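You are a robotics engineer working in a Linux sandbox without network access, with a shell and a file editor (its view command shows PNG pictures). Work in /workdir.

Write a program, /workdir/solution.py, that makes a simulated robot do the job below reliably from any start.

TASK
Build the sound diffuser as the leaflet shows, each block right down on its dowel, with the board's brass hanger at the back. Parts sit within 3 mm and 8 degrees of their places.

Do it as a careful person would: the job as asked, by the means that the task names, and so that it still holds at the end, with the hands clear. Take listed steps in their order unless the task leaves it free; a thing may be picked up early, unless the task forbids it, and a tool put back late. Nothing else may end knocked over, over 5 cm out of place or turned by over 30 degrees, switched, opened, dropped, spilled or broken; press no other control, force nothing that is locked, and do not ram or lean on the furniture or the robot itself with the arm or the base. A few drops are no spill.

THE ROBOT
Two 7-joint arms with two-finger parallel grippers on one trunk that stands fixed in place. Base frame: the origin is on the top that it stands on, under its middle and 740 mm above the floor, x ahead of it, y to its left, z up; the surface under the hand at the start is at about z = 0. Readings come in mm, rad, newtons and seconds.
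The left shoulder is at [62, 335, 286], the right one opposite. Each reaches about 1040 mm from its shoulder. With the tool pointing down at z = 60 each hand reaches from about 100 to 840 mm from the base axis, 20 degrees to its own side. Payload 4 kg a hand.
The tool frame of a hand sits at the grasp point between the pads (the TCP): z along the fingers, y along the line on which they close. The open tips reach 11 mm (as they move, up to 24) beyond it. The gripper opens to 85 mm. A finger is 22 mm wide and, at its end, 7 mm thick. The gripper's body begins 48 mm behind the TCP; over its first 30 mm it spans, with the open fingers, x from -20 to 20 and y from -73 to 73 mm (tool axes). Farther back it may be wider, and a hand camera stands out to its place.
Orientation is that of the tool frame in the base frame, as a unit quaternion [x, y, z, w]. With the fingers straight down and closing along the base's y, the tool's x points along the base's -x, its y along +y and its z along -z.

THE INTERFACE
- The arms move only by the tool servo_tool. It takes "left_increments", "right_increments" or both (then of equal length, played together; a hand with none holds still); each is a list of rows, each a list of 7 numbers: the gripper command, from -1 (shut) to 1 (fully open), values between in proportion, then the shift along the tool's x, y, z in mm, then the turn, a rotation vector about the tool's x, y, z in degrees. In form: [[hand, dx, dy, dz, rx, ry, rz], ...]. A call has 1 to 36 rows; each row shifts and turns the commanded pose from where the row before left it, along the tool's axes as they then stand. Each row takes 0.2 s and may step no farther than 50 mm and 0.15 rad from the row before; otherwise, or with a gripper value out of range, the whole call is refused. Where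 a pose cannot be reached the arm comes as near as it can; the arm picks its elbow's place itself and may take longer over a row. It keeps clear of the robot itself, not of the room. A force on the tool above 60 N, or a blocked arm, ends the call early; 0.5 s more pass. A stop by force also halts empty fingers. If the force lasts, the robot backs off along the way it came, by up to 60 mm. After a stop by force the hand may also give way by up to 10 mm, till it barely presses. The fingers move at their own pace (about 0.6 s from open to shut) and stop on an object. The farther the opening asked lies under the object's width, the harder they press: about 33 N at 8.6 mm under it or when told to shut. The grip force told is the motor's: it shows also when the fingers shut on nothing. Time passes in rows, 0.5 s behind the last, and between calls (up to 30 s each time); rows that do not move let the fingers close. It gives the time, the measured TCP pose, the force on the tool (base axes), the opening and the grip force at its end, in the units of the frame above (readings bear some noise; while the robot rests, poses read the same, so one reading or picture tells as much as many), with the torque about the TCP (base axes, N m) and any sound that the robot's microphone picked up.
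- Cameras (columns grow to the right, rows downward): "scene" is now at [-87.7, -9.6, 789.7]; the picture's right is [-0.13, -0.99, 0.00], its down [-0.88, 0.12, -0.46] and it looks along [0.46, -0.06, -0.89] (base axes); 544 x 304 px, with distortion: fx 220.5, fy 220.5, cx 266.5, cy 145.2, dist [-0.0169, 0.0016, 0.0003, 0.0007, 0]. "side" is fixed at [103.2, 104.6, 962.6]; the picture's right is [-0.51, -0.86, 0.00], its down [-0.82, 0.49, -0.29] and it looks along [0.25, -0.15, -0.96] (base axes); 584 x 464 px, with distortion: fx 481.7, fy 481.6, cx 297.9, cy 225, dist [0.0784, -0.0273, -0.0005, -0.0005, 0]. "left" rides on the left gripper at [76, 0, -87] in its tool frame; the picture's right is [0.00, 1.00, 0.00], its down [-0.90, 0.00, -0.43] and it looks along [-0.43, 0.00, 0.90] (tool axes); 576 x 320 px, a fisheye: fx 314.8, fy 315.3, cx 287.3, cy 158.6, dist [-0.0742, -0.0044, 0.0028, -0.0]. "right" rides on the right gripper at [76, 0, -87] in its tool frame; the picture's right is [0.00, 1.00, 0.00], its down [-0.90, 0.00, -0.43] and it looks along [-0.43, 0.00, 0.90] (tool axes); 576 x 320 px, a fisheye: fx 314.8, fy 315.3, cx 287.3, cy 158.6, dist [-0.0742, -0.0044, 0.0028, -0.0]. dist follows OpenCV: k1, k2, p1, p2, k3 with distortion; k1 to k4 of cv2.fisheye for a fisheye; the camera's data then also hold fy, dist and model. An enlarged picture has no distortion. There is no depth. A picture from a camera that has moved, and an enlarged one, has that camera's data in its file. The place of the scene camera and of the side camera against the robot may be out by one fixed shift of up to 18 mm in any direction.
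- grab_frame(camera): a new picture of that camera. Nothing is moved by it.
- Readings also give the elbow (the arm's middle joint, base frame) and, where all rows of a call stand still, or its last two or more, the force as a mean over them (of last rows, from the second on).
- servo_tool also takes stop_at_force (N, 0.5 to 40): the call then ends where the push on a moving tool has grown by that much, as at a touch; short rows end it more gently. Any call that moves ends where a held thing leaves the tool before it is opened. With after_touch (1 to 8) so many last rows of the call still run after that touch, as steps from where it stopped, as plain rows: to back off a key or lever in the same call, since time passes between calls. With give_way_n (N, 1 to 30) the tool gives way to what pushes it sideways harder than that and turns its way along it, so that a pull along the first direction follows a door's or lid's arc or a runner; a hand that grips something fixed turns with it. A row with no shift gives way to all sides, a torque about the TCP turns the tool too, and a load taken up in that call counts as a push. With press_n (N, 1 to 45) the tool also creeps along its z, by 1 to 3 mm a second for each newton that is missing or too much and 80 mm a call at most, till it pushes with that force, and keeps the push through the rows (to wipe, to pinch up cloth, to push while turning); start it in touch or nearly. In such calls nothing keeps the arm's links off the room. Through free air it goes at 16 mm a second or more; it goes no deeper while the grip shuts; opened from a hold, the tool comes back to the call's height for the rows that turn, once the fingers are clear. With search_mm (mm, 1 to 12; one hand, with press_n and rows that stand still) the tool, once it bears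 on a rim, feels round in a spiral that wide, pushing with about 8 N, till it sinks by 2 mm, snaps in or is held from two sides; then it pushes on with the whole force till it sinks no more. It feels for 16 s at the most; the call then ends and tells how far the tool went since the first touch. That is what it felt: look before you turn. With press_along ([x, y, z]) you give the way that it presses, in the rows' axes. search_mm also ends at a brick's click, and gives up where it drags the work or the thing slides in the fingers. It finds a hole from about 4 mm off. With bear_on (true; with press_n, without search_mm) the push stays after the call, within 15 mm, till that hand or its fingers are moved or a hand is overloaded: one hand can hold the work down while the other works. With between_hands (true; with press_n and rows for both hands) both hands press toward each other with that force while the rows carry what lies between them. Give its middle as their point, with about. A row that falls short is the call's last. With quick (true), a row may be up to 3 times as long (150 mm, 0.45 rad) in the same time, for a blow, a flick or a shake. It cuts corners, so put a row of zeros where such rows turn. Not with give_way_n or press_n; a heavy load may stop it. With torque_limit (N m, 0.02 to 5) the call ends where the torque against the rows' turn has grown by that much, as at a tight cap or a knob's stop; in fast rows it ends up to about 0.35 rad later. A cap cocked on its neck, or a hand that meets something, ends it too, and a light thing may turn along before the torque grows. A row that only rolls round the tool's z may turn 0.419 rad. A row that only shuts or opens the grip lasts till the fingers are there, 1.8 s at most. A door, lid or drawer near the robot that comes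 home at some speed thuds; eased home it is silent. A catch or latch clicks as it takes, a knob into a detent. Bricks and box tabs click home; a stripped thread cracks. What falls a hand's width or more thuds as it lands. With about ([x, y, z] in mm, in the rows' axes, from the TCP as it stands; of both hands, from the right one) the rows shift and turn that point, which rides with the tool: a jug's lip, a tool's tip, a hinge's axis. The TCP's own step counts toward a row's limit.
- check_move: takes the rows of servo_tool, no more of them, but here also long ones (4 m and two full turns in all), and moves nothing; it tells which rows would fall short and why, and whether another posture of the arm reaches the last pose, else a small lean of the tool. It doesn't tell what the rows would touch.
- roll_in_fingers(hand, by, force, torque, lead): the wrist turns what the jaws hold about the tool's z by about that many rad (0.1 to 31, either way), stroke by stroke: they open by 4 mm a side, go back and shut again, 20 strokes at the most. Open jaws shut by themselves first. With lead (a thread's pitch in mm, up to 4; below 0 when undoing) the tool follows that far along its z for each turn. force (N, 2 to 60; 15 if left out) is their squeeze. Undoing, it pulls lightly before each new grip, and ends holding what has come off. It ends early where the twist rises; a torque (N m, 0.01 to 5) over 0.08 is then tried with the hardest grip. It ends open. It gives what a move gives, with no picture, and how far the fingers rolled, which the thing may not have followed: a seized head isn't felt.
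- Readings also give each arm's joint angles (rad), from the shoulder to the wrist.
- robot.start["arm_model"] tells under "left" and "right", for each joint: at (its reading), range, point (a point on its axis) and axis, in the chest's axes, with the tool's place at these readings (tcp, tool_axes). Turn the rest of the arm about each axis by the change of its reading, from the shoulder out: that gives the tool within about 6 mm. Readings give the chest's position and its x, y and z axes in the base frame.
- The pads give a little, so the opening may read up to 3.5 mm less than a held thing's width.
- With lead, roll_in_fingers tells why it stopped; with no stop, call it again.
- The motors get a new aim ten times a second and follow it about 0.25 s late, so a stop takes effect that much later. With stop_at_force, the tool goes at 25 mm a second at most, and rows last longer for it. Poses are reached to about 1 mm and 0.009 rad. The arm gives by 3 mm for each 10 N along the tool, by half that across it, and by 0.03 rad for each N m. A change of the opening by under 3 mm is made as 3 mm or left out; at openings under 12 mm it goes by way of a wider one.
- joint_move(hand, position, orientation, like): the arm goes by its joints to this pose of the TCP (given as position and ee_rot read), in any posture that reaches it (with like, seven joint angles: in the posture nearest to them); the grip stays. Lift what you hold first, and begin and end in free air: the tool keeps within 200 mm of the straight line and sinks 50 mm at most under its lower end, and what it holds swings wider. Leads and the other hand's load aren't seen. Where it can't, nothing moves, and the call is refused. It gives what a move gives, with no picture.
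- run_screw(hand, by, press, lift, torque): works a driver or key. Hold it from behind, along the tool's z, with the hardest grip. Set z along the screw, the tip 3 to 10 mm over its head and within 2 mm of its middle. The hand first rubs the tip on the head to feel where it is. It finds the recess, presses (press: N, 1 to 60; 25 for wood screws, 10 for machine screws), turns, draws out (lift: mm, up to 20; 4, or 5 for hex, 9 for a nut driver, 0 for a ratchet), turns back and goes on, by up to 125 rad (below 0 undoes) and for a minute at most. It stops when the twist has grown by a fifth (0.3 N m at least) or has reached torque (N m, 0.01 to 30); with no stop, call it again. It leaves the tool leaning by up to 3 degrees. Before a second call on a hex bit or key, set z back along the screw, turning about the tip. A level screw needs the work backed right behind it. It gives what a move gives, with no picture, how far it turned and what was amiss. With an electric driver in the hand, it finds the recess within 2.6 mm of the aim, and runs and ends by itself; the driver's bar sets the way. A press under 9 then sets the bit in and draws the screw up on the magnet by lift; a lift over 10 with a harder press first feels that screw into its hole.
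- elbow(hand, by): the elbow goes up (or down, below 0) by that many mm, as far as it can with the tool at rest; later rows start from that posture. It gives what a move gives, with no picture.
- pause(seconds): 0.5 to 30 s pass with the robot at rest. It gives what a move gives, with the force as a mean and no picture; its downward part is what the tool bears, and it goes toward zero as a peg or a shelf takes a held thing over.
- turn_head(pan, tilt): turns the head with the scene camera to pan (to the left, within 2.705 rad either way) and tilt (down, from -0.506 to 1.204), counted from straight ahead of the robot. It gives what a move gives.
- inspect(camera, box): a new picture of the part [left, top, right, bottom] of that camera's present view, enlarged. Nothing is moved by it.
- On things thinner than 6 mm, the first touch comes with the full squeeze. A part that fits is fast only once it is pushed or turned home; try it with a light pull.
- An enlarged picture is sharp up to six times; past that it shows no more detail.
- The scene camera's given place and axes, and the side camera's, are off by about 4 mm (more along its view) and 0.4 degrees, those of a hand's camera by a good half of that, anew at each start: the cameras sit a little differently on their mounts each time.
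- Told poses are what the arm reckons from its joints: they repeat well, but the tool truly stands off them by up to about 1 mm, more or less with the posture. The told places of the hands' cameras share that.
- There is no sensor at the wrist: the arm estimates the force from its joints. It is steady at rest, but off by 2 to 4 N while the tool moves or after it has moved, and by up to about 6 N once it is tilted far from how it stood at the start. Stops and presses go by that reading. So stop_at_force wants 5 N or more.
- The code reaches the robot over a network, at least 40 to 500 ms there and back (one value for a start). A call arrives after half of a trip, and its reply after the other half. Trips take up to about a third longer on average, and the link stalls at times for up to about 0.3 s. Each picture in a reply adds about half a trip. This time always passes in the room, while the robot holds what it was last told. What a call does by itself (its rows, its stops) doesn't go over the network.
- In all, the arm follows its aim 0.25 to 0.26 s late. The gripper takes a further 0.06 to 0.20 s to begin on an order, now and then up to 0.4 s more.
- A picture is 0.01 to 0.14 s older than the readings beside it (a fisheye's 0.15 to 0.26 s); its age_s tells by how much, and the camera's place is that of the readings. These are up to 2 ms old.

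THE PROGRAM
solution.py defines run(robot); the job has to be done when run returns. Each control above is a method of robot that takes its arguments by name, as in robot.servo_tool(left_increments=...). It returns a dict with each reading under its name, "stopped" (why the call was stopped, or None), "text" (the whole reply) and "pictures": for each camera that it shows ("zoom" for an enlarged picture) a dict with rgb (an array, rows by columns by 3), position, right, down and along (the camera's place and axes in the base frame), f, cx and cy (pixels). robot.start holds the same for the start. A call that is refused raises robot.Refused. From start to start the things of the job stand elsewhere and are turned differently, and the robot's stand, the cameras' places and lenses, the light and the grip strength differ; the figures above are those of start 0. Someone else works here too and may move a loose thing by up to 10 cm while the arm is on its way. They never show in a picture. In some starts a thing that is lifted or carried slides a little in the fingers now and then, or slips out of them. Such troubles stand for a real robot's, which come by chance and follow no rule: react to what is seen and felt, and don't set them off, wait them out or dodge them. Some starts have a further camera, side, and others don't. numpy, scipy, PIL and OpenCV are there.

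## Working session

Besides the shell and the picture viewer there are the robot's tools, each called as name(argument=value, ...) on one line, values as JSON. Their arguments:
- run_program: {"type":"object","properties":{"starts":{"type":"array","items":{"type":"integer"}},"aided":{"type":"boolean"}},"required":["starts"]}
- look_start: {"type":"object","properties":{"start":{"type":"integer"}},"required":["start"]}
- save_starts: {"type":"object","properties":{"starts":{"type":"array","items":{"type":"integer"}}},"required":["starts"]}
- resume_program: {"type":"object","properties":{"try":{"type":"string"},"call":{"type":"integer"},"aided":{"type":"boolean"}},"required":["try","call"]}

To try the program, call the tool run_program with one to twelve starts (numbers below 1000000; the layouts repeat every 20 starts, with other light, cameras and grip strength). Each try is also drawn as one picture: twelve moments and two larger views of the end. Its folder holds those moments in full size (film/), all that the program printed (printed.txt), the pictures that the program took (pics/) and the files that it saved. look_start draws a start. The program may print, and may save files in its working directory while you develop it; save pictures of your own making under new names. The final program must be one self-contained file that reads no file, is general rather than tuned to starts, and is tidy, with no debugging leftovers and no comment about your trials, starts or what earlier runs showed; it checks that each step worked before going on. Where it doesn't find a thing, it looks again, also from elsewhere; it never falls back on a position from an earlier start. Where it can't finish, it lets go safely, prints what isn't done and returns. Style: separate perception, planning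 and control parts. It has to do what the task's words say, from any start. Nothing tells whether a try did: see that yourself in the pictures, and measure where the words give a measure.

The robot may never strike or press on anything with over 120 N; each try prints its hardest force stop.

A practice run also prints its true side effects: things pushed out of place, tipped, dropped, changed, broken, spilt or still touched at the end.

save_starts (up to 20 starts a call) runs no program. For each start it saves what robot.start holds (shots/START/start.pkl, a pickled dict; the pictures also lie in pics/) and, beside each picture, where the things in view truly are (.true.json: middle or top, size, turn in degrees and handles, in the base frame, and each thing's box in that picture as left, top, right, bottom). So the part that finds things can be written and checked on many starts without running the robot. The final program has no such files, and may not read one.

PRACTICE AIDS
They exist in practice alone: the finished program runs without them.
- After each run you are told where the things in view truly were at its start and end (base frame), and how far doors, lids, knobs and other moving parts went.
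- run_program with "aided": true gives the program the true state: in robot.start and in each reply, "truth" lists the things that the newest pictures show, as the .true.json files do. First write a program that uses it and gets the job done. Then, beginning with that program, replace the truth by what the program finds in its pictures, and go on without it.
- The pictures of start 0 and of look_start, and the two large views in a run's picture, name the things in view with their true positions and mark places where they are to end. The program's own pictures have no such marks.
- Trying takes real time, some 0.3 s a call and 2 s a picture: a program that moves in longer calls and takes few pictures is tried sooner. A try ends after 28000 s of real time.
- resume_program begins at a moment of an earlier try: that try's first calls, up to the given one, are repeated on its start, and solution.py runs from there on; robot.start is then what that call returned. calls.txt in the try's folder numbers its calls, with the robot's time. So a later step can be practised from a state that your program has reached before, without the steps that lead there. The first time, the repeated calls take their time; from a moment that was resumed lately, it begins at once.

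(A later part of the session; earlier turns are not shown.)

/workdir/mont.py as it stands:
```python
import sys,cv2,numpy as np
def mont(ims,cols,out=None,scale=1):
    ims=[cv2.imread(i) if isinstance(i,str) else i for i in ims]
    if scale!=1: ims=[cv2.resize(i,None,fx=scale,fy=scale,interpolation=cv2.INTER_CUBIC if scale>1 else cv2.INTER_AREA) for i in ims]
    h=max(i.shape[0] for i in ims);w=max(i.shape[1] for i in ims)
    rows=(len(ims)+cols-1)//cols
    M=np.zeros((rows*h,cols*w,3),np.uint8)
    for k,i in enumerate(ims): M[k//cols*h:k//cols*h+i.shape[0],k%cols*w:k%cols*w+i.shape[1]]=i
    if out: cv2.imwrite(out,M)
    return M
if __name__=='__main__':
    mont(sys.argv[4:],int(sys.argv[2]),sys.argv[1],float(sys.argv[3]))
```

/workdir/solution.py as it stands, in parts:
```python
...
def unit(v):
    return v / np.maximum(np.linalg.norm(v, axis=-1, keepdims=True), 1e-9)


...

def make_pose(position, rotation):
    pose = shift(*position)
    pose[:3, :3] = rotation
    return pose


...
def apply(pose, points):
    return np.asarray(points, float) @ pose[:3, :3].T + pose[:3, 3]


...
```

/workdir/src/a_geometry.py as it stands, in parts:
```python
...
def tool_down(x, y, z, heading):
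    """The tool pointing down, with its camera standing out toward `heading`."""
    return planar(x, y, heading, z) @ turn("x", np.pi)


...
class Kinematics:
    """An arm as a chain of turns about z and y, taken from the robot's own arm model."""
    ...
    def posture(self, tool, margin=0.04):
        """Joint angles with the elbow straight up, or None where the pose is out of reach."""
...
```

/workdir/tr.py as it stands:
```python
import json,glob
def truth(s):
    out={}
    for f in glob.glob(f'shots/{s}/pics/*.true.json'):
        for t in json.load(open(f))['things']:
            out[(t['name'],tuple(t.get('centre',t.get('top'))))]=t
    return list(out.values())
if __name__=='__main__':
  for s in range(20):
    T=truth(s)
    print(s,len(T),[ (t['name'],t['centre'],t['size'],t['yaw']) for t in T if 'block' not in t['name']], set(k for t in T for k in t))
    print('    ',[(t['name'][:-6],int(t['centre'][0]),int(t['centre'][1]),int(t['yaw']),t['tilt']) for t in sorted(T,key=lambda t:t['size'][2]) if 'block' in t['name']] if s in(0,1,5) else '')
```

View /workdir/v/a.png

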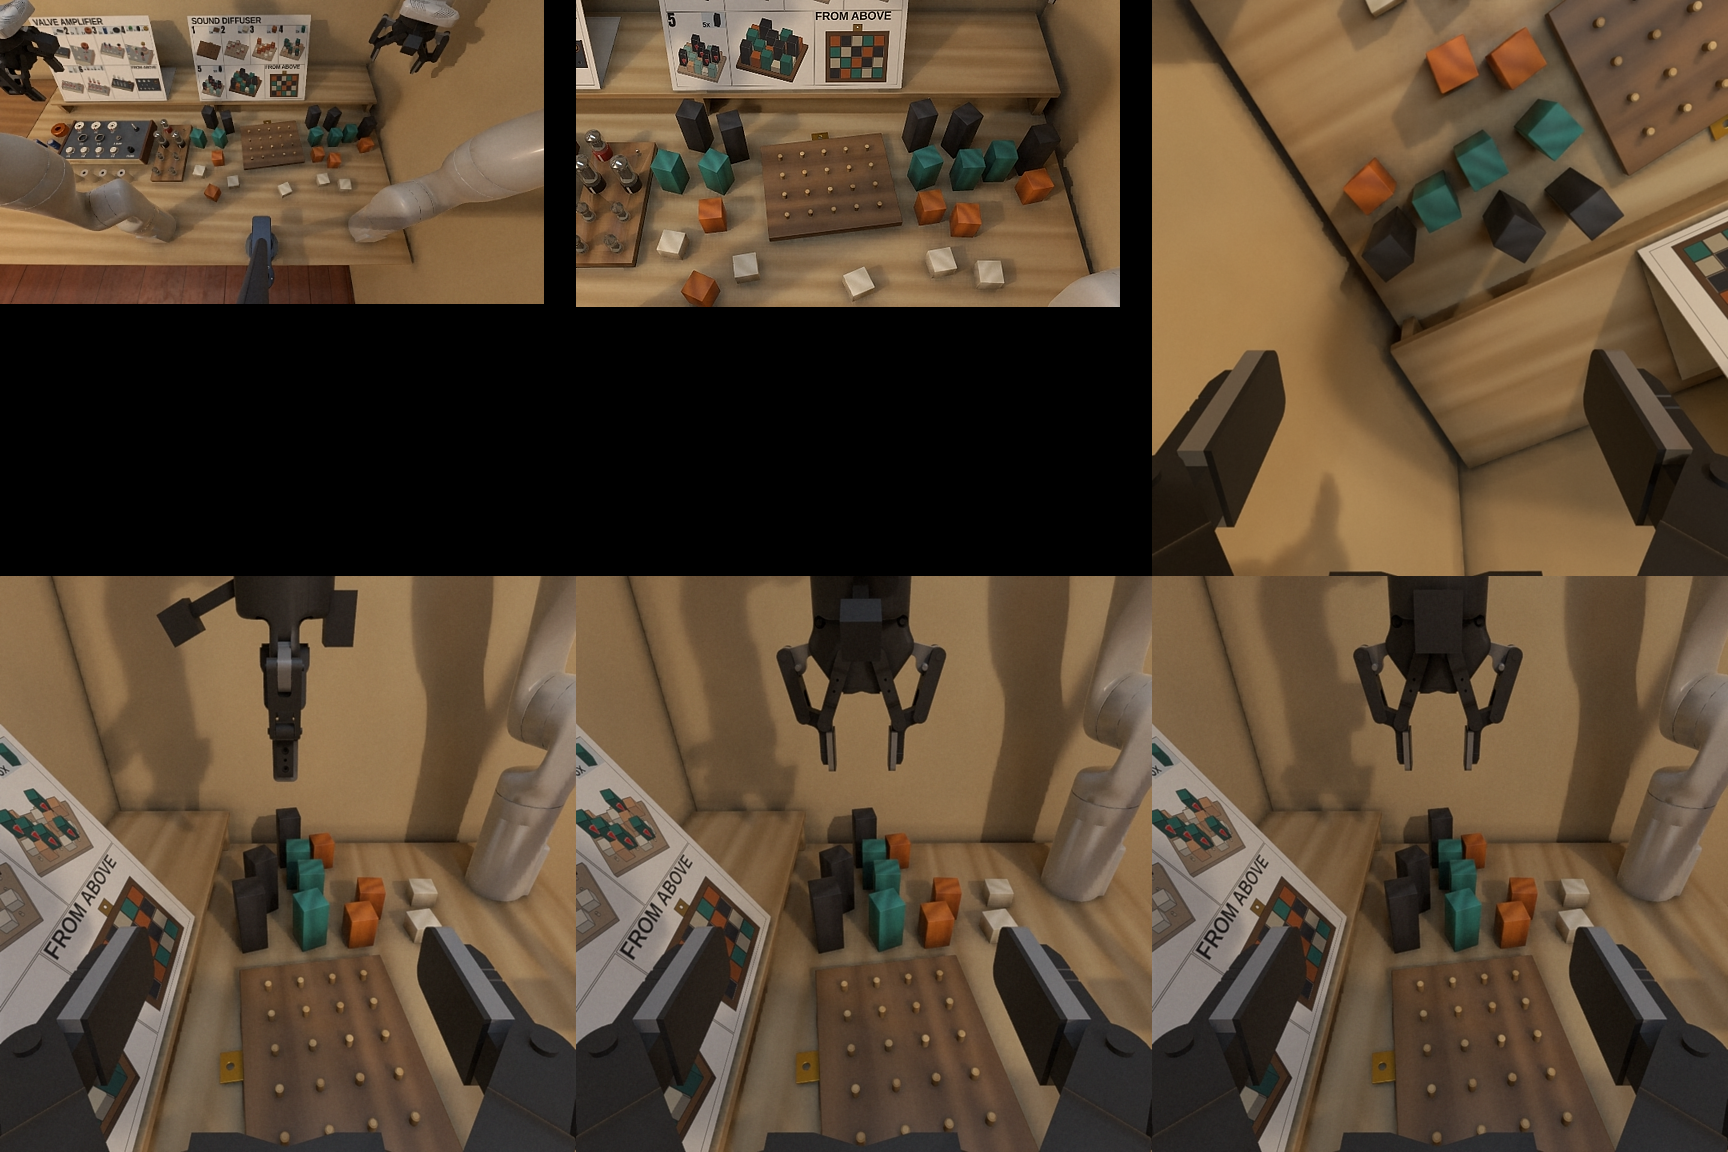

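```bash
cd /workdir; cat > t_hand.py <<'E'
from solution import *
import json
from mont import mont
out=pickle.load(open('runs/006_start21/hand.pkl','rb'))
def proj(p,X):
    R=np.array([p['right'],p['down'],p['along']]); q=(X-p['position'])@R.T
    return np.stack([p['cx']+p['f']*q[...,0]/q[...,2],p['cy']+p['f']*q[...,1]/q[...,2]],-1).astype(np.float32)
def ray(p,u,v):
    R=np.array([p['right'],p['down'],p['along']]); return np.array(p['position']),unit(np.array([(u-p['cx'])/p['f'],(v-p['cy'])/p['f'],1])@R)
ims=[]
for k,(r,z) in enumerate(out[:2]):
    T=make_pose(r['right_position'],Rotation.from_quat(r['right_ee_rot']).as_matrix())
    a,zz=np.meshgrid(np.arange(-100,110,.25),np.arange(-140,40,.25))
    X=np.zeros(a.shape+(3,));X[...,k]=a;X[...,2]=zz
    uv=proj(z,apply(T,X));im=cv2.remap(z['rgb'][:,:,::-1],uv[...,0],uv[...,1],cv2.INTER_CUBIC)
    im=(255*(im/255)**.6).astype(np.uint8)
    for v in range(-100,110,20): cv2.line(im,((v+100)*4,0),((v+100)*4,999),(0,255,255),1);cv2.putText(im,str(v),((v+100)*4,710),0,.5,(255,0,0))
    for v in range(-140,40,20): cv2.line(im,(0,(v+140)*4),(999,(v+140)*4),(0,255,255),1);cv2.putText(im,str(v),(0,(v+140)*4),0,.5,(255,0,0))
    ims.append(im)
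mont(ims,2,'v/a.png')
P='runs/006_start21/pics/'
s=json.load(open(P+'006_zoom.json'));r=json.load(open(P+'008_zoom.json'));l=json.load(open(P+'015_zoom.json'))
def tri(*rs):
    A=sum(np.eye(3)-np.outer(d,d) for o,d in rs);b=sum((np.eye(3)-np.outer(d,d))@o for o,d in rs);return np.linalg.solve(A,b)
def onz(rr,z): o,d=rr;return o+d*(z-o[2])/d[2]
print('shelf corner',tri(ray(r,1391-1152,349),ray(l,227,812-576)),tri(ray(s,1058-576,94),ray(r,1391-1152,349)))
print('leaflet corner',tri(ray(r,1639-1152,251),ray(l,194,917-576)),tri(ray(s,902-576,88),ray(r,1639-1152,251)))
print('wall',onz(ray(r,1190-1152,60),0),onz(ray(r,1330-1152,245),0),onz(ray(l,400,843-576),0),onz(ray(s,1070-576,220),0))
print('black',onz(ray(r,1389-1152,257),105))
c=tri(ray(r,1639-1152,251),ray(l,194,917-576));o,d=ray(l,0,733-576);print('leaflet edge',o+d*(c[1]-o[1])/d[1])
print('shelf back',onz(ray(r,1466-1152,468),90))
E
python t_hand.py
```

```text
shelf corner [ 533.06 -464.57   71.96] [ 556.49 -472.94   30.88]
leaflet corner [ 539.23 -168.45   80.23] [ 556.53 -159.74   51.67]
wall [ 163.18 -500.43    0.  ] [ 400.77 -483.72    0.  ] [ 187.61 -465.74    0.  ] [ 304.27 -438.49   -0.  ]
black [ 416.03 -397.73  105.  ]
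leaflet edge [ 684.58 -168.45  315.56]
shelf back [ 729.21 -461.32   90.  ]
```

View /workdir/v/a.png

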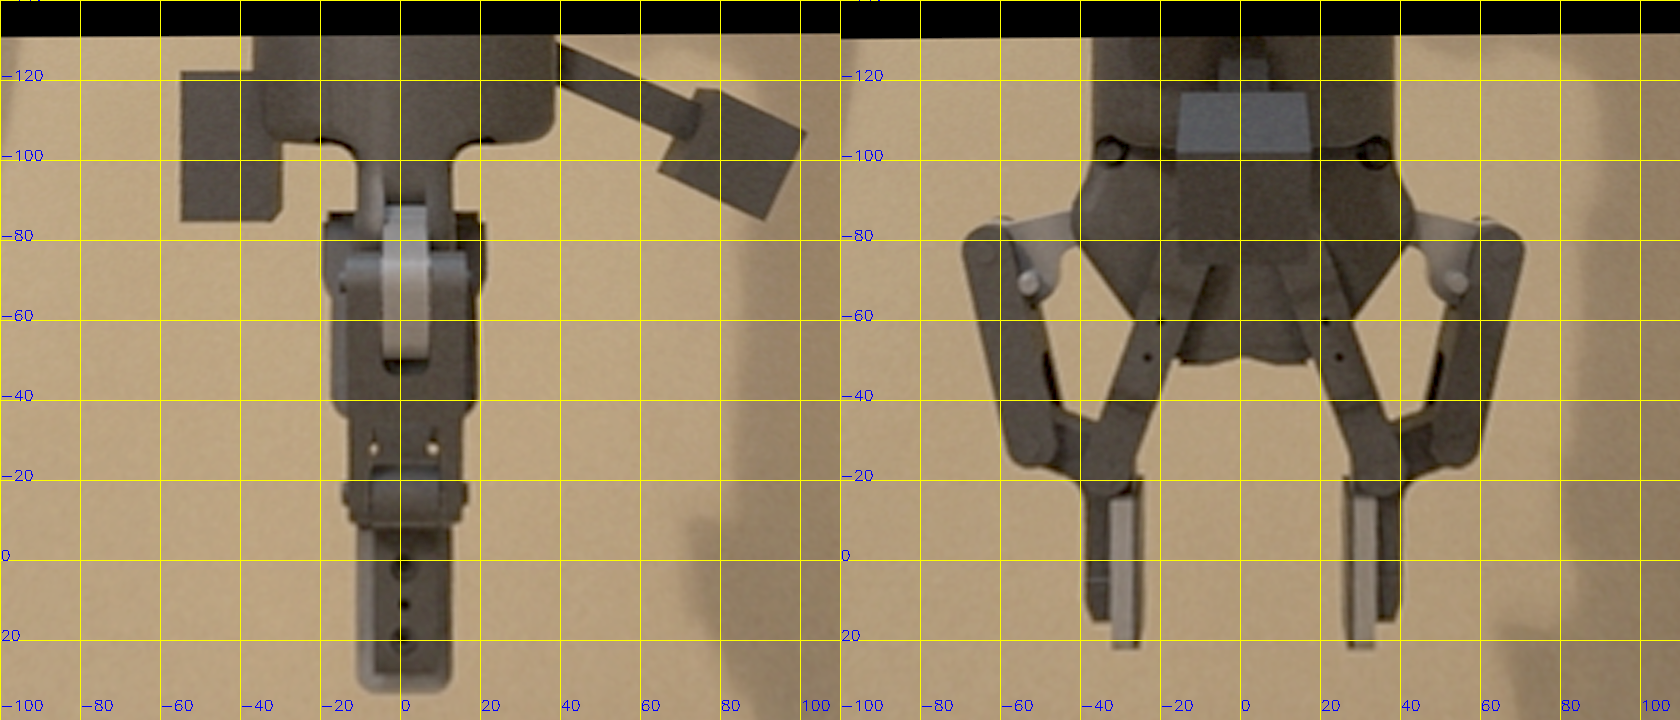

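```bash
cd /workdir; cat > t_top.py <<'E'
import json,cv2,numpy as np
from mont import mont
from tr import truth
def proj(p,X):
    R=np.array([p['right'],p['down'],p['along']]); q=(X-p['position'])@R.T;q[...,2]=np.maximum(q[...,2],1)
    return np.stack([p['cx']+p['f']*q[...,0]/q[...,2],p['cy']+p['f']*q[...,1]/q[...,2]],-1).astype(np.float32)
P='runs/006_start21/pics/';ims=[]
for n in ('006','008','015'):
    p=json.load(open(P+n+'_zoom.json'));im=cv2.imread(P+n+'_zoom.png');print(p)
    y,x=np.meshgrid(np.arange(0,-560,-1.),np.arange(650,50,-1.));uv=proj(p,np.stack([x,y,0*x],-1))
    o=cv2.remap(im,uv[...,0],uv[...,1],cv2.INTER_LINEAR)
    for v in (400,450,500): cv2.line(o,(v,0),(v,600),(255,255,0),1)
    for t in truth(1): cv2.circle(o,(int(-t['centre'][1]),int(650-t['centre'][0])),27,(255,0,255),1)
    ims.append(o)
mont(ims,3,'v/a.png')
E
python t_top.py
```

```text
{'position': [-83.9, 0.0, 792.5], 'right': [-0.0002, -1.0, 0.0], 'down': [-0.8674, 0.0002, -0.4975], 'along': [0.4975, -0.0001, -0.8674], 'f': 505.4, 'cx': 242.4, 'cy': 187.0, 'age_s': 0.118}
{'position': [292.9, -285.9, 506.9], 'right': [0.4596, 0.8881, 0.0031], 'down': [0.8015, -0.4163, 0.4293], 'along': [0.3826, -0.1948, -0.9031], 'f': 434.9, 'cx': 281.3, 'cy': 284.5, 'age_s': 0.18}
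{'position': [419.6, 183.0, 420.8], 'right': [-1.0, 0.0002, -0.0043], 'down': [0.0036, 0.5823, -0.8129], 'along': [0.0023, -0.8129, -0.5823], 'f': 376.0, 'cx': 286.2, 'cy': 284.8, 'age_s': 0.185}
```

View /workdir/v/a.png

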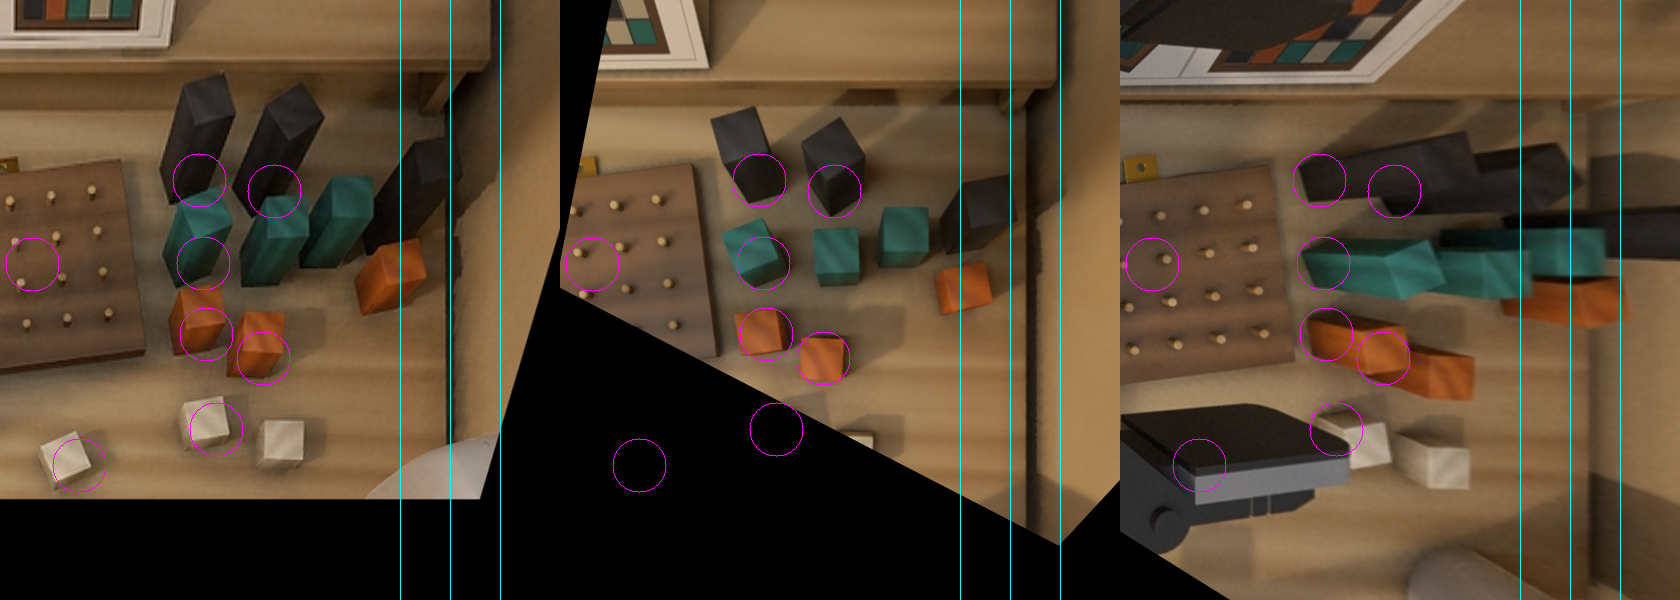

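```bash
cd /workdir; cat > collect1.py <<'E'
import pickle,time
np.set_printoptions(precision=2,suppress=True,linewidth=200)
def run(robot):
    LOG=open('log.txt','w');t0=time.time()
    s=robot.start;st={'r':s};out={'truth':s['truth'],'views':[]}
    K={h:Kinematics(s['arm_model'][h],s['chest position']) for h in ('left','right')}
    def jm(h,T):
        q=K[h].posture(T)
        if q is None: print('unreach',h,T[:3,3],file=LOG);return False
        try: r=robot.joint_move(hand=h,position=T[:3,3].tolist(),orientation=Rotation.from_matrix(T[:3,:3]).as_quat().tolist(),like=q.tolist())
        except robot.Refused as e: print('refused',h,T[:3,3],e,file=LOG);return False
        print(h,r['time_s'],T[:3,3],np.array(r[h+'_position'])-T[:3,3],'dq %.3f'%np.abs(q-r[h+'_joint angles']).max(),r['stopped'],file=LOG)
        st['r']=r;return True
    def rel(h,x,y,z,rho): return tool_down(x,y,z,np.arctan2(y-K[h].shoulder[1],x-60)+rho)
    def rho(h): return -K[h].signs[6]*st['r'][h+'_joint angles'][6]
    def park(h): jm(h,rel(h,*{'left':(370,400),'right':(380,-300)}[h],420,np.clip(rho(h),-2.8,2.8)))
    def snap(tag,cam,box):
        z=robot.inspect(camera=cam,box=[int(round(b)) for b in box])['pictures']['zoom']
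        out['views'].append((tag,cam,z,{k:v for k,v in st['r'].items() if k.startswith(('left','right'))}))
    print(s['left_joint angles'],s['right_joint angles'],s['right_position'],file=LOG)
    robot.turn_head(pan=0,tilt=1.05)
    park('left');park('right')
    p=robot.grab_frame(camera='scene')['pictures']['scene'];out['views'].append(('full','scene',p,{}))
    def region(tag,X):
        R=np.array([p['right'],p['down'],p['along']]); q=(np.array(X,float)-p['position'])@R.T
        uv=q[:,:2]/q[:,2:]*p['f']+[p['cx'],p['cy']]
        snap(tag,'scene',[*np.maximum(uv.min(0),0),*np.minimum(uv.max(0),[544,304])])
    b=[t for t in s['truth'] if 'board' in t['name']][0];bx,by=b['centre'][:2]
    region('over',[[80,by+380,0],[80,by-480,0],[560,0,100]])
    region('L',[[80,by+330,0],[80,by-100,0],[520,by,105]])
    region('R',[[80,by+20,0],[80,by-450,0],[520,by,105]])
    region('board',[[bx-130,by+130,0],[bx-130,by-130,0],[bx+130,by,0]])
    region('leaf',[[535,by+250,70],[535,by-200,70],[690,by,330]])
    for h in ('left','right'):
        sg=np.sign(rho(h))
        for r_,z in ((2.0,190),(0.5,130),(-1.0,160)):
            c=np.array([bx,by]);d=c-K[h].shoulder[:2];n=np.linalg.norm(d);c=c-d/n*max(0,n-660)
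            if jm(h,rel(h,*c,z,sg*r_)): snap('cal',h,[110,0,466,320])
        B=[t for t in s['truth'] if 'block' in t['name'] and (t['centre'][1]>by)==(h=='left') and np.linalg.norm(np.array(t['centre'][:2])-K[h].shoulder[:2])>240]
        st['r']=robot.servo_tool(**{h+'_increments':[[54/42.5-1,0,0,0,0,0,0]]})
        B.sort(key=lambda t:t['size'][2])
        for t in (B[0],B[len(B)//2],B[-1]):
            if jm(h,rel(h,*t['centre'][:2],160,-sg*.8)): snap('block',h,[110,0,466,320])
        park(h)
    print('real',time.time()-t0,file=LOG)
    pickle.dump(out,open('data.pkl','wb'))
    LOG.close()
E
cat src/a_geometry.py collect1.py > solution.py
```

```text
(no output)
```

run_program(starts=[20,22,3,25,26,28,30,31,36,18], aided=true)

```text
start 20: the program ran to its end; ended at 55 s after 37 calls; force stops 0; side effects: none; picture: runs/007_start20/film.png
truly, at the start (base frame, mm): dowel board middle [321.0, -21.0, 16.0], turned -91.0 degrees; short block middle [293.0, 210.0, 28.0], turned 94.0 degrees; tallest block middle [485.0, 211.0, 53.0], turned 135.0 degrees; shortest block middle [143.0, 202.0, 15.0], turned 96.0 degrees; tall block middle [387.0, 253.0, 40.0], turned 89.0 degrees; short block middle [311.0, 137.0, 28.0], turned 87.0 degrees; tall block middle [372.0, 182.0, 40.0], turned 77.0 degrees; shortest block middle [253.0, 141.0, 15.0], turned 98.0 degrees; tallest block middle [496.0, 74.0, 53.0], turned 94.0 degrees; short block middle [315.0, -201.0, 28.0], turned 72.0 degrees; tallest block middle [490.0, -82.0, 53.0], turned 106.0 degrees; shortest block middle [153.0, -157.0, 15.0], turned 72.0 degrees; tall block middle [423.0, -197.0, 40.0], turned 74.0 degrees; short block middle [305.0, -265.0, 28.0], turned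 91.0 degrees; tallest block middle [455.0, -278.0, 53.0], turned 124.0 degrees; shortest block middle [214.0, -232.0, 15.0], turned 100.0 degrees
truly, at the end (base frame, mm): dowel board middle [321.0, -21.0, 16.0], turned -91.0 degrees; short block middle [293.0, 210.0, 28.0], turned 94.0 degrees; tallest block middle [485.0, 211.0, 53.0], turned 135.0 degrees; shortest block middle [143.0, 202.0, 15.0], turned 96.0 degrees; tall block middle [387.0, 253.0, 40.0], turned 89.0 degrees; short block middle [311.0, 137.0, 28.0], turned 87.0 degrees; tall block middle [372.0, 182.0, 40.0], turned 77.0 degrees; shortest block middle [253.0, 141.0, 15.0], turned 98.0 degrees; tallest block middle [496.0, 74.0, 53.0], turned 94.0 degrees; short block middle [315.0, -201.0, 28.0], turned 72.0 degrees; tallest block middle [490.0, -82.0, 53.0], turned 106.0 degrees; shortest block middle [153.0, -157.0, 15.0], turned 72.0 degrees; tall block middle [423.0, -197.0, 40.0], turned 74.0 degrees; short block middle [305.0, -265.0, 28.0], turned 91.0 degrees; tallest block middle [455.0, -278.0, 53.0], turned 124.0 degrees; shortest block middle [214.0, -232.0, 15.0], turned 100.0 degrees

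start 22: the program ran to its end; ended at 62 s after 34 calls; force stops 0; side effects: none; picture: runs/007_start22/film.png
truly, at the start (base frame, mm): dowel board middle [406.0, -238.0, 16.0], turned -90.0 degrees; short block middle [310.0, -5.0, 28.0], turned 86.0 degrees; tallest block middle [456.0, -3.0, 53.0], turned 85.0 degrees; shortest block middle [125.0, -21.0, 15.0], turned 90.0 degrees; tall block middle [371.0, 15.0, 40.0], turned 84.0 degrees; short block middle [244.0, -140.0, 28.0], turned 97.0 degrees; tall block middle [372.0, -43.0, 40.0], turned 83.0 degrees; shortest block middle [250.0, -15.0, 15.0], turned 110.0 degrees; tallest block middle [467.0, -75.0, 53.0], turned 111.0 degrees; short block middle [213.0, -317.0, 28.0], turned 59.0 degrees; tallest block middle [452.0, -401.0, 53.0], turned 60.0 degrees; shortest block middle [144.0, -293.0, 15.0], turned 115.0 degrees; tall block middle [378.0, -399.0, 40.0], turned 87.0 degrees; short block middle [301.0, -451.0, 28.0], turned 105.0 degrees; tallest block middle [469.0, -483.0, 53.0], turned 95.0 degrees; shortest block middle [226.0, -455.0, 15.0], turned 80.0 degrees
truly, at the end (base frame, mm): dowel board middle [406.0, -238.0, 16.0], turned -90.0 degrees; short block middle [310.0, -5.0, 28.0], turned 86.0 degrees; tallest block middle [456.0, -3.0, 53.0], turned 85.0 degrees; shortest block middle [125.0, -21.0, 15.0], turned 90.0 degrees; tall block middle [371.0, 15.0, 40.0], turned 84.0 degrees; short block middle [244.0, -140.0, 28.0], turned 97.0 degrees; tall block middle [372.0, -43.0, 40.0], turned 83.0 degrees; shortest block middle [250.0, -15.0, 15.0], turned 110.0 degrees; tallest block middle [467.0, -75.0, 53.0], turned 111.0 degrees; short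 block middle [213.0, -317.0, 28.0], turned 59.0 degrees; tallest block middle [452.0, -401.0, 53.0], turned 60.0 degrees; shortest block middle [144.0, -293.0, 15.0], turned 115.0 degrees; tall block middle [378.0, -399.0, 40.0], turned 87.0 degrees; short block middle [301.0, -451.0, 28.0], turned 105.0 degrees; tallest block middle [469.0, -483.0, 53.0], turned 95.0 degrees; shortest block middle [226.0, -455.0, 15.0], turned 80.0 degrees

start 3: the program ran to its end; ended at 72 s after 37 calls; force stops 0; side effects: none; picture: runs/007_start3/film.png
truly, at the start (base frame, mm): dowel board middle [392.0, -28.0, 16.0], turned -92.0 degrees; short block middle [310.0, 235.0, 28.0], turned 107.0 degrees; tallest block middle [454.0, 215.0, 53.0], turned 82.0 degrees; shortest block middle [192.0, 198.0, 15.0], turned 101.0 degrees; tall block middle [393.0, 205.0, 40.0], turned 111.0 degrees; short block middle [234.0, 25.0, 28.0], turned 60.0 degrees; tall block middle [399.0, 136.0, 40.0], turned 101.0 degrees; shortest block middle [323.0, 146.0, 15.0], turned 96.0 degrees; tallest block middle [469.0, 139.0, 53.0], turned 92.0 degrees; short block middle [242.0, -137.0, 28.0], turned 86.0 degrees; tallest block middle [470.0, -187.0, 53.0], turned 100.0 degrees; shortest block middle [185.0, -209.0, 15.0], turned 84.0 degrees; tall block middle [402.0, -209.0, 40.0], turned 63.0 degrees; short block middle [333.0, -252.0, 28.0], turned 105.0 degrees; tallest block middle [492.0, -251.0, 53.0], turned 87.0 degrees; shortest block middle [242.0, -232.0, 15.0], turned 89.0 degrees
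truly, at the end (base frame, mm): dowel board middle [392.0, -28.0, 16.0], turned -92.0 degrees; short block middle [310.0, 235.0, 28.0], turned 107.0 degrees; tallest block middle [454.0, 215.0, 53.0], turned 82.0 degrees; shortest block middle [192.0, 198.0, 15.0], turned 101.0 degrees; tall block middle [393.0, 205.0, 40.0], turned 111.0 degrees; short block middle [234.0, 25.0, 28.0], turned 60.0 degrees; tall block middle [399.0, 136.0, 40.0], turned 101.0 degrees; shortest block middle [323.0, 146.0, 15.0], turned 96.0 degrees; tallest block middle [469.0, 139.0, 53.0], turned 92.0 degrees; short block middle [242.0, -137.0, 28.0], turned 86.0 degrees; tallest block middle [470.0, -187.0, 53.0], turned 100.0 degrees; shortest block middle [185.0, -209.0, 15.0], turned 84.0 degrees; tall block middle [402.0, -209.0, 40.0], turned 63.0 degrees; short block middle [333.0, -252.0, 28.0], turned 105.0 degrees; tallest block middle [492.0, -251.0, 53.0], turned 87.0 degrees; shortest block middle [242.0, -232.0, 15.0], turned 89.0 degrees

start 25: the program ran to its end; ended at 59 s after 37 calls; force stops 0; side effects: none; picture: runs/007_start25/film.png
truly, at the start (base frame, mm): dowel board middle [393.0, -57.0, 16.0], turned -1.0 degrees; short block middle [172.0, 32.0, 28.0], turned 78.0 degrees; tallest block middle [449.0, 191.0, 53.0], turned 66.0 degrees; shortest block middle [249.0, 182.0, 15.0], turned 87.0 degrees; tall block middle [382.0, 151.0, 40.0], turned 92.0 degrees; short block middle [308.0, 118.0, 28.0], turned 74.0 degrees; tall block middle [385.0, 91.0, 40.0], turned 88.0 degrees; shortest block middle [232.0, 8.0, 15.0], turned 91.0 degrees; tallest block middle [452.0, 97.0, 53.0], turned 112.0 degrees; short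 block middle [304.0, -215.0, 28.0], turned -117.0 degrees; tallest block middle [462.0, -230.0, 53.0], turned 109.0 degrees; shortest block middle [218.0, -163.0, 15.0], turned 49.0 degrees; tall block middle [392.0, -221.0, 40.0], turned 59.0 degrees; short block middle [328.0, -307.0, 28.0], turned 105.0 degrees; tallest block middle [481.0, -325.0, 53.0], turned 100.0 degrees; shortest block middle [228.0, -302.0, 15.0], turned 71.0 degrees
truly, at the end (base frame, mm): dowel board middle [393.0, -57.0, 16.0], turned -1.0 degrees; short block middle [172.0, 32.0, 28.0], turned 78.0 degrees; tallest block middle [449.0, 191.0, 53.0], turned 66.0 degrees; shortest block middle [249.0, 182.0, 15.0], turned 87.0 degrees; tall block middle [382.0, 151.0, 40.0], turned 92.0 degrees; short block middle [308.0, 118.0, 28.0], turned 74.0 degrees; tall block middle [385.0, 91.0, 40.0], turned 88.0 degrees; shortest block middle [232.0, 8.0, 15.0], turned 91.0 degrees; tallest block middle [452.0, 97.0, 53.0], turned 112.0 degrees; short block middle [304.0, -215.0, 28.0], turned -117.0 degrees; tallest block middle [462.0, -230.0, 53.0], turned 109.0 degrees; shortest block middle [218.0, -163.0, 15.0], turned 49.0 degrees; tall block middle [392.0, -221.0, 40.0], turned 59.0 degrees; short block middle [328.0, -307.0, 28.0], turned 105.0 degrees; tallest block middle [481.0, -325.0, 53.0], turned 100.0 degrees; shortest block middle [228.0, -302.0, 15.0], turned 71.0 degrees

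start 26: the program ran to its end; ended at 59 s after 37 calls; force stops 0; side effects: none; picture: runs/007_start26/film.png
truly, at the start (base frame, mm): dowel board middle [375.0, -141.0, 16.0], turned -93.0 degrees; short block middle [290.0, 128.0, 28.0], turned 82.0 degrees; tallest block middle [452.0, 105.0, 53.0], turned 111.0 degrees; shortest block middle [158.0, -3.0, 15.0], turned 110.0 degrees; tall block middle [380.0, 94.0, 40.0], turned 82.0 degrees; short block middle [210.0, -94.0, 28.0], turned 94.0 degrees; tall block middle [377.0, 29.0, 40.0], turned 88.0 degrees; shortest block middle [297.0, 45.0, 15.0], turned 76.0 degrees; tallest block middle [448.0, 35.0, 53.0], turned 103.0 degrees; short block middle [295.0, -301.0, 28.0], turned 83.0 degrees; tallest block middle [481.0, -303.0, 53.0], turned 84.0 degrees; shortest block middle [144.0, -244.0, 15.0], turned 83.0 degrees; tall block middle [371.0, -296.0, 40.0], turned 90.0 degrees; short block middle [334.0, -372.0, 28.0], turned 81.0 degrees; tallest block middle [495.0, -398.0, 53.0], turned 82.0 degrees; shortest block middle [174.0, -303.0, 15.0], turned 101.0 degrees
truly, at the end (base frame, mm): dowel board middle [375.0, -141.0, 16.0], turned -93.0 degrees; short block middle [290.0, 128.0, 28.0], turned 82.0 degrees; tallest block middle [452.0, 105.0, 53.0], turned 111.0 degrees; shortest block middle [158.0, -3.0, 15.0], turned 110.0 degrees; tall block middle [380.0, 94.0, 40.0], turned 82.0 degrees; short block middle [210.0, -94.0, 28.0], turned 94.0 degrees; tall block middle [377.0, 29.0, 40.0], turned 88.0 degrees; shortest block middle [297.0, 45.0, 15.0], turned 76.0 degrees; tallest block middle [448.0, 35.0, 53.0], turned 103.0 degrees; short block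 middle [295.0, -301.0, 28.0], turned 83.0 degrees; tallest block middle [481.0, -303.0, 53.0], turned 84.0 degrees; shortest block middle [144.0, -244.0, 15.0], turned 83.0 degrees; tall block middle [371.0, -296.0, 40.0], turned 90.0 degrees; short block middle [334.0, -372.0, 28.0], turned 81.0 degrees; tallest block middle [495.0, -398.0, 53.0], turned 82.0 degrees; shortest block middle [174.0, -303.0, 15.0], turned 101.0 degrees

start 28: the program ran to its end; ended at 55 s after 37 calls; force stops 0; side effects: none; picture: runs/007_start28/film.png
truly, at the start (base frame, mm): dowel board middle [383.0, -71.0, 16.0], turned 87.0 degrees; short block middle [296.0, 164.0, 28.0], turned 107.0 degrees; tallest block middle [470.0, 177.0, 53.0], turned 76.0 degrees; shortest block middle [120.0, 120.0, 15.0], turned 81.0 degrees; tall block middle [367.0, 145.0, 40.0], turned 103.0 degrees; short block middle [188.0, -9.0, 28.0], turned 69.0 degrees; tall block middle [374.0, 88.0, 40.0], turned 91.0 degrees; shortest block middle [182.0, 77.0, 15.0], turned 76.0 degrees; tallest block middle [445.0, 117.0, 53.0], turned 92.0 degrees; short block middle [201.0, -184.0, 28.0], turned 90.0 degrees; tallest block middle [453.0, -259.0, 53.0], turned 106.0 degrees; shortest block middle [135.0, -183.0, 15.0], turned 71.0 degrees; tall block middle [381.0, -241.0, 40.0], turned 83.0 degrees; short block middle [173.0, -294.0, 28.0], turned 86.0 degrees; tallest block middle [484.0, -347.0, 53.0], turned 111.0 degrees; shortest block middle [302.0, -287.0, 15.0], turned 59.0 degrees
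truly, at the end (base frame, mm): dowel board middle [383.0, -71.0, 16.0], turned 87.0 degrees; short block middle [296.0, 164.0, 28.0], turned 107.0 degrees; tallest block middle [470.0, 177.0, 53.0], turned 76.0 degrees; shortest block middle [120.0, 120.0, 15.0], turned 81.0 degrees; tall block middle [367.0, 145.0, 40.0], turned 103.0 degrees; short block middle [188.0, -9.0, 28.0], turned 69.0 degrees; tall block middle [374.0, 88.0, 40.0], turned 91.0 degrees; shortest block middle [182.0, 77.0, 15.0], turned 76.0 degrees; tallest block middle [445.0, 117.0, 53.0], turned 92.0 degrees; short block middle [201.0, -184.0, 28.0], turned 90.0 degrees; tallest block middle [453.0, -259.0, 53.0], turned 106.0 degrees; shortest block middle [135.0, -183.0, 15.0], turned 71.0 degrees; tall block middle [381.0, -241.0, 40.0], turned 83.0 degrees; short block middle [173.0, -294.0, 28.0], turned 86.0 degrees; tallest block middle [484.0, -347.0, 53.0], turned 111.0 degrees; shortest block middle [302.0, -287.0, 15.0], turned 59.0 degrees

start 30: the program ran to its end; ended at 49 s after 34 calls; force stops 0; side effects: none; picture: runs/007_start30/film.png
truly, at the start (base frame, mm): dowel board middle [352.0, -327.0, 16.0], turned -87.0 degrees; short block middle [337.0, -78.0, 28.0], turned 88.0 degrees; tallest block middle [462.0, -84.0, 53.0], turned 70.0 degrees; shortest block middle [232.0, -73.0, 15.0], turned 54.0 degrees; tall block middle [395.0, -83.0, 40.0], turned 105.0 degrees; short block middle [300.0, -148.0, 28.0], turned 119.0 degrees; tall block middle [423.0, -148.0, 40.0], turned 88.0 degrees; shortest block middle [125.0, -229.0, 15.0], turned 69.0 degrees; tallest block middle [486.0, -152.0, 53.0], turned 97.0 degrees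; short block middle [303.0, -496.0, 28.0], turned 89.0 degrees; tallest block middle [446.0, -507.0, 53.0], turned 63.0 degrees; shortest block middle [138.0, -405.0, 15.0], turned 107.0 degrees; tall block middle [375.0, -510.0, 40.0], turned 90.0 degrees; short block middle [299.0, -578.0, 28.0], turned 68.0 degrees; tallest block middle [438.0, -582.0, 53.0], turned 92.0 degrees; shortest block middle [104.0, -492.0, 15.0], turned 64.0 degrees
truly, at the end (base frame, mm): dowel board middle [352.0, -327.0, 16.0], turned -87.0 degrees; short block middle [337.0, -78.0, 28.0], turned 88.0 degrees; tallest block middle [462.0, -84.0, 53.0], turned 70.0 degrees; shortest block middle [232.0, -73.0, 15.0], turned 54.0 degrees; tall block middle [395.0, -83.0, 40.0], turned 105.0 degrees; short block middle [300.0, -148.0, 28.0], turned 119.0 degrees; tall block middle [423.0, -148.0, 40.0], turned 88.0 degrees; shortest block middle [125.0, -229.0, 15.0], turned 69.0 degrees; tallest block middle [486.0, -152.0, 53.0], turned 97.0 degrees; short block middle [303.0, -496.0, 28.0], turned 89.0 degrees; tallest block middle [446.0, -507.0, 53.0], turned 63.0 degrees; shortest block middle [138.0, -405.0, 15.0], turned 107.0 degrees; tall block middle [375.0, -510.0, 40.0], turned 90.0 degrees; short block middle [299.0, -578.0, 28.0], turned 68.0 degrees; tallest block middle [438.0, -582.0, 53.0], turned 92.0 degrees; shortest block middle [104.0, -492.0, 15.0], turned 64.0 degrees

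start 31: the program ran to its end; ended at 55 s after 37 calls; force stops 0; side effects: none; picture: runs/007_start31/film.png
truly, at the start (base frame, mm): dowel board middle [347.0, -136.0, 16.0], turned -88.0 degrees; short block middle [299.0, 123.0, 28.0], turned 76.0 degrees; tallest block middle [438.0, 146.0, 53.0], turned 98.0 degrees; shortest block middle [234.0, 94.0, 15.0], turned 97.0 degrees; tall block middle [367.0, 124.0, 40.0], turned 112.0 degrees; short block middle [302.0, 33.0, 28.0], turned 91.0 degrees; tall block middle [364.0, 29.0, 40.0], turned 96.0 degrees; shortest block middle [112.0, -66.0, 15.0], turned 61.0 degrees; tallest block middle [452.0, 74.0, 53.0], turned 69.0 degrees; short block middle [304.0, -305.0, 28.0], turned 103.0 degrees; tallest block middle [480.0, -295.0, 53.0], turned 114.0 degrees; shortest block middle [196.0, -261.0, 15.0], turned 89.0 degrees; tall block middle [372.0, -308.0, 40.0], turned 88.0 degrees; short block middle [310.0, -369.0, 28.0], turned 87.0 degrees; tallest block middle [443.0, -380.0, 53.0], turned 92.0 degrees; shortest block middle [199.0, -341.0, 15.0], turned 119.0 degrees
truly, at the end (base frame, mm): dowel board middle [347.0, -136.0, 16.0], turned -88.0 degrees; short block middle [299.0, 123.0, 28.0], turned 76.0 degrees; tallest block middle [438.0, 146.0, 53.0], turned 98.0 degrees; shortest block middle [234.0, 94.0, 15.0], turned 97.0 degrees; tall block middle [367.0, 124.0, 40.0], turned 112.0 degrees; short block middle [302.0, 33.0, 28.0], turned 91.0 degrees; tall block middle [364.0, 29.0, 40.0], turned 96.0 degrees; shortest block middle [112.0, -66.0, 15.0], turned 61.0 degrees; tallest block middle [452.0, 74.0, 53.0], turned 69.0 degrees; short block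 middle [304.0, -305.0, 28.0], turned 103.0 degrees; tallest block middle [480.0, -295.0, 53.0], turned 114.0 degrees; shortest block middle [196.0, -261.0, 15.0], turned 89.0 degrees; tall block middle [372.0, -308.0, 40.0], turned 88.0 degrees; short block middle [310.0, -369.0, 28.0], turned 87.0 degrees; tallest block middle [443.0, -380.0, 53.0], turned 92.0 degrees; shortest block middle [199.0, -341.0, 15.0], turned 119.0 degrees

start 36: the program ran to its end; ended at 54 s after 37 calls; force stops 0; side effects: none; picture: runs/007_start36/film.png
truly, at the start (base frame, mm): dowel board middle [388.0, -31.0, 16.0], turned -85.0 degrees; short block middle [306.0, 204.0, 28.0], turned 77.0 degrees; tallest block middle [444.0, 207.0, 53.0], turned 74.0 degrees; shortest block middle [181.0, 215.0, 15.0], turned 78.0 degrees; tall block middle [370.0, 252.0, 40.0], turned 86.0 degrees; short block middle [190.0, 18.0, 28.0], turned 110.0 degrees; tall block middle [423.0, 130.0, 40.0], turned 96.0 degrees; shortest block middle [366.0, 132.0, 15.0], turned 91.0 degrees; tallest block middle [484.0, 136.0, 53.0], turned 94.0 degrees; short block middle [220.0, -106.0, 28.0], turned 122.0 degrees; tallest block middle [469.0, -192.0, 53.0], turned 100.0 degrees; shortest block middle [184.0, -170.0, 15.0], turned 85.0 degrees; tall block middle [368.0, -209.0, 40.0], turned 89.0 degrees; short block middle [310.0, -265.0, 28.0], turned 84.0 degrees; tallest block middle [474.0, -263.0, 53.0], turned 92.0 degrees; shortest block middle [297.0, -205.0, 15.0], turned 90.0 degrees
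truly, at the end (base frame, mm): dowel board middle [388.0, -31.0, 16.0], turned -85.0 degrees; short block middle [306.0, 204.0, 28.0], turned 77.0 degrees; tallest block middle [444.0, 207.0, 53.0], turned 74.0 degrees; shortest block middle [181.0, 215.0, 15.0], turned 78.0 degrees; tall block middle [370.0, 252.0, 40.0], turned 86.0 degrees; short block middle [190.0, 18.0, 28.0], turned 110.0 degrees; tall block middle [423.0, 130.0, 40.0], turned 96.0 degrees; shortest block middle [366.0, 132.0, 15.0], turned 91.0 degrees; tallest block middle [484.0, 136.0, 53.0], turned 94.0 degrees; short block middle [220.0, -106.0, 28.0], turned 122.0 degrees; tallest block middle [469.0, -192.0, 53.0], turned 100.0 degrees; shortest block middle [184.0, -170.0, 15.0], turned 85.0 degrees; tall block middle [368.0, -209.0, 40.0], turned 89.0 degrees; short block middle [310.0, -265.0, 28.0], turned 84.0 degrees; tallest block middle [474.0, -263.0, 53.0], turned 92.0 degrees; shortest block middle [297.0, -205.0, 15.0], turned 90.0 degrees

start 18: the program ran to its end; ended at 59 s after 37 calls; force stops 0; side effects: none; picture: runs/007_start18/film.png
truly, at the start (base frame, mm): dowel board middle [400.0, -31.0, 16.0], turned -91.0 degrees; short block middle [301.0, 232.0, 28.0], turned 110.0 degrees; tallest block middle [436.0, 222.0, 53.0], turned 72.0 degrees; shortest block middle [162.0, 162.0, 15.0], turned 87.0 degrees; tall block middle [372.0, 230.0, 40.0], turned -115.0 degrees; short block middle [313.0, 163.0, 28.0], turned 85.0 degrees; tall block middle [370.0, 128.0, 40.0], turned 92.0 degrees; shortest block middle [190.0, 76.0, 15.0], turned 59.0 degrees; tallest block middle [436.0, 124.0, 53.0], turned 102.0 degrees;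 short block middle [242.0, -128.0, 28.0], turned 92.0 degrees; tallest block middle [466.0, -195.0, 53.0], turned 95.0 degrees; shortest block middle [140.0, -169.0, 15.0], turned 88.0 degrees; tall block middle [390.0, -189.0, 40.0], turned -170.0 degrees; short block middle [303.0, -241.0, 28.0], turned 70.0 degrees; tallest block middle [507.0, -291.0, 53.0], turned 96.0 degrees; shortest block middle [237.0, -241.0, 15.0], turned 105.0 degrees
truly, at the end (base frame, mm): dowel board middle [400.0, -31.0, 16.0], turned -91.0 degrees; short block middle [301.0, 232.0, 28.0], turned 110.0 degrees; tallest block middle [436.0, 222.0, 53.0], turned 72.0 degrees; shortest block middle [162.0, 162.0, 15.0], turned 87.0 degrees; tall block middle [372.0, 230.0, 40.0], turned -115.0 degrees; short block middle [313.0, 163.0, 28.0], turned 85.0 degrees; tall block middle [370.0, 128.0, 40.0], turned 92.0 degrees; shortest block middle [190.0, 76.0, 15.0], turned 59.0 degrees; tallest block middle [436.0, 124.0, 53.0], turned 102.0 degrees; short block middle [242.0, -128.0, 28.0], turned 92.0 degrees; tallest block middle [466.0, -195.0, 53.0], turned 95.0 degrees; shortest block middle [140.0, -169.0, 15.0], turned 88.0 degrees; tall block middle [390.0, -189.0, 40.0], turned -170.0 degrees; short block middle [303.0, -241.0, 28.0], turned 70.0 degrees; tallest block middle [507.0, -291.0, 53.0], turned 96.0 degrees; shortest block middle [237.0, -241.0, 15.0], turned 105.0 degrees
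```

```bash
cd /workdir; ls runs; for d in runs/*/; do [ -f $d/data.pkl ] && { echo $d; grep -E 'refused|unreach|real' $d/log.txt; head -1 $d/log.txt; }; done; cat runs/*_start30/log.txt
```

```text
002_start5
003_start12
004_start12
005_start12
006_start21
007_start18
007_start20
007_start22
007_start25
007_start26
007_start28
007_start3
007_start30
007_start31
007_start36
runs/007_start18/
real 90.95835041999817
[0.291, 0.463, -0.449, 1.436, 0.202, 1.29, 2.386] [0.665, 0.532, 1.323, 1.452, -0.517, 1.55, -2.508] [496.0, -383.4, 326.3]
runs/007_start20/
real 82.72601556777954
[0.183, 0.442, -0.503, 1.578, 0.225, 1.18, 2.409] [0.438, 0.562, 0.99, 1.459, -0.471, 1.372, -2.567] [532.7, -402.1, 264.9]
runs/007_start22/
refused left [ 403.38 -233.7   190.  ] it found no way there; nothing moved
refused left [ 403.38 -233.7   130.  ] it found no way there; nothing moved
refused left [ 403.38 -233.7   160.  ] it found no way there; nothing moved
real 80.29075932502747
[0.677, 0.792, 0.03, 0.717, -0.023, 1.632, 2.484] [0.384, 0.241, 0.953, 1.618, -0.199, 1.388, -2.546] [420.2, -464.7, 324.7]
runs/007_start25/
real 83.54480624198914
[0.752, 0.382, -0.073, 1.485, 0.028, 1.276, 2.314] [0.59, 0.305, 1.136, 1.595, -0.279, 1.419, -2.569] [440.2, -426.2, 327.0]
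runs/007_start26/
real 88.99595332145691
[0.723, 0.846, 0.07, 0.611, -0.052, 1.686, 2.459] [0.183, 0.253, 0.761, 1.826, -0.192, 1.14, -2.499] [400.7, -481.8, 249.5]
runs/007_start28/
real 85.24330186843872
[0.559, 0.712, -0.106, 0.888, 0.07, 1.545, 2.499] [0.567, 0.281, 0.92, 1.726, -0.234, 1.25, -2.733] [442.9, -383.7, 279.1]
runs/007_start3/
real 87.78985357284546
[0.124, 0.414, -0.539, 1.587, 0.22, 1.204, 2.438] [-1.895, -0.698, -1.101, 1.756, -0.62, 1.716, -2.335] [359.0, -287.5, 336.3]
runs/007_start30/
refused left [ 328.04 -273.06  190.  ] it found no way there; nothing moved
refused left [ 328.04 -273.06  130.  ] it found no way there; nothing moved
refused left [ 328.04 -273.06  160.  ] it found no way there; nothing moved
real 72.85158681869507
[0.939, 0.644, 0.312, 0.925, -0.185, 1.595, 2.452] [-0.347, 0.216, 0.367, 1.798, -0.084, 1.145, -2.4] [359.8, -554.7, 256.1]
runs/007_start31/
real 83.50331163406372
[0.457, 0.387, -0.456, 1.531, 0.175, 1.264, 2.206] [0.185, 0.251, 0.759, 1.82, -0.19, 1.145, -2.505] [401.9, -480.8, 251.6]
runs/007_start36/
real 80.18876576423645
[0.258, 0.604, -0.442, 1.075, 0.244, 1.51, 2.498] [-0.487, 0.351, -0.74, 1.747, 0.26, 1.141, 2.813] [451.1, -303.1, 244.2]
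[0.939, 0.644, 0.312, 0.925, -0.185, 1.595, 2.452] [-0.347, 0.216, 0.367, 1.798, -0.084, 1.145, -2.4] [359.8, -554.7, 256.1]
left 5.2 [370. 400. 420.] [-0.1  0.7 -0.5] dq 0.077 None
right 7.4 [ 380. -300.  420.] [-0.3  0.4  0.2] dq 0.010 None
refused left [ 328.04 -273.06  190.  ] it found no way there; nothing moved
refused left [ 328.04 -273.06  130.  ] it found no way there; nothing moved
refused left [ 328.04 -273.06  160.  ] it found no way there; nothing moved
left 19.2 [232. -73. 160.] [-0.2  0.1  0.3] dq 0.010 None
left 21.0 [395. -83. 160.] [0.2 0.3 0.3] dq 0.004 None
left 23.2 [ 486. -152.  160.] [ 0.1  0.  -0.5] dq 0.023 None
left 26.7 [370. 400. 420.] [-0.7 -0.5  0.3] dq 0.079 None
right 29.7 [ 352. -327.  190.] [ 0.1 -0.3  0. ] dq 0.028 None
right 34.8 [ 352. -327.  130.] [-0.3  0.2 -0.5] dq 0.022 None
right 39.9 [ 352. -327.  160.] [0.2 0.6 0.4] dq 0.021 None
right 43.4 [ 303. -496.  160.] [-0.4  0.   0. ] dq 0.006 None
right 44.7 [ 375. -510.  160.] [ 0.2  0.7 -0.5] dq 0.023 None
right 46.3 [ 438. -582.  160.] [ 0.4 -0.8 -0.3] dq 0.009 None
right 49.2 [ 380. -300.  420.] [-0.3  0.7 -0.2] dq 0.077 None
real 72.85158681869507
```

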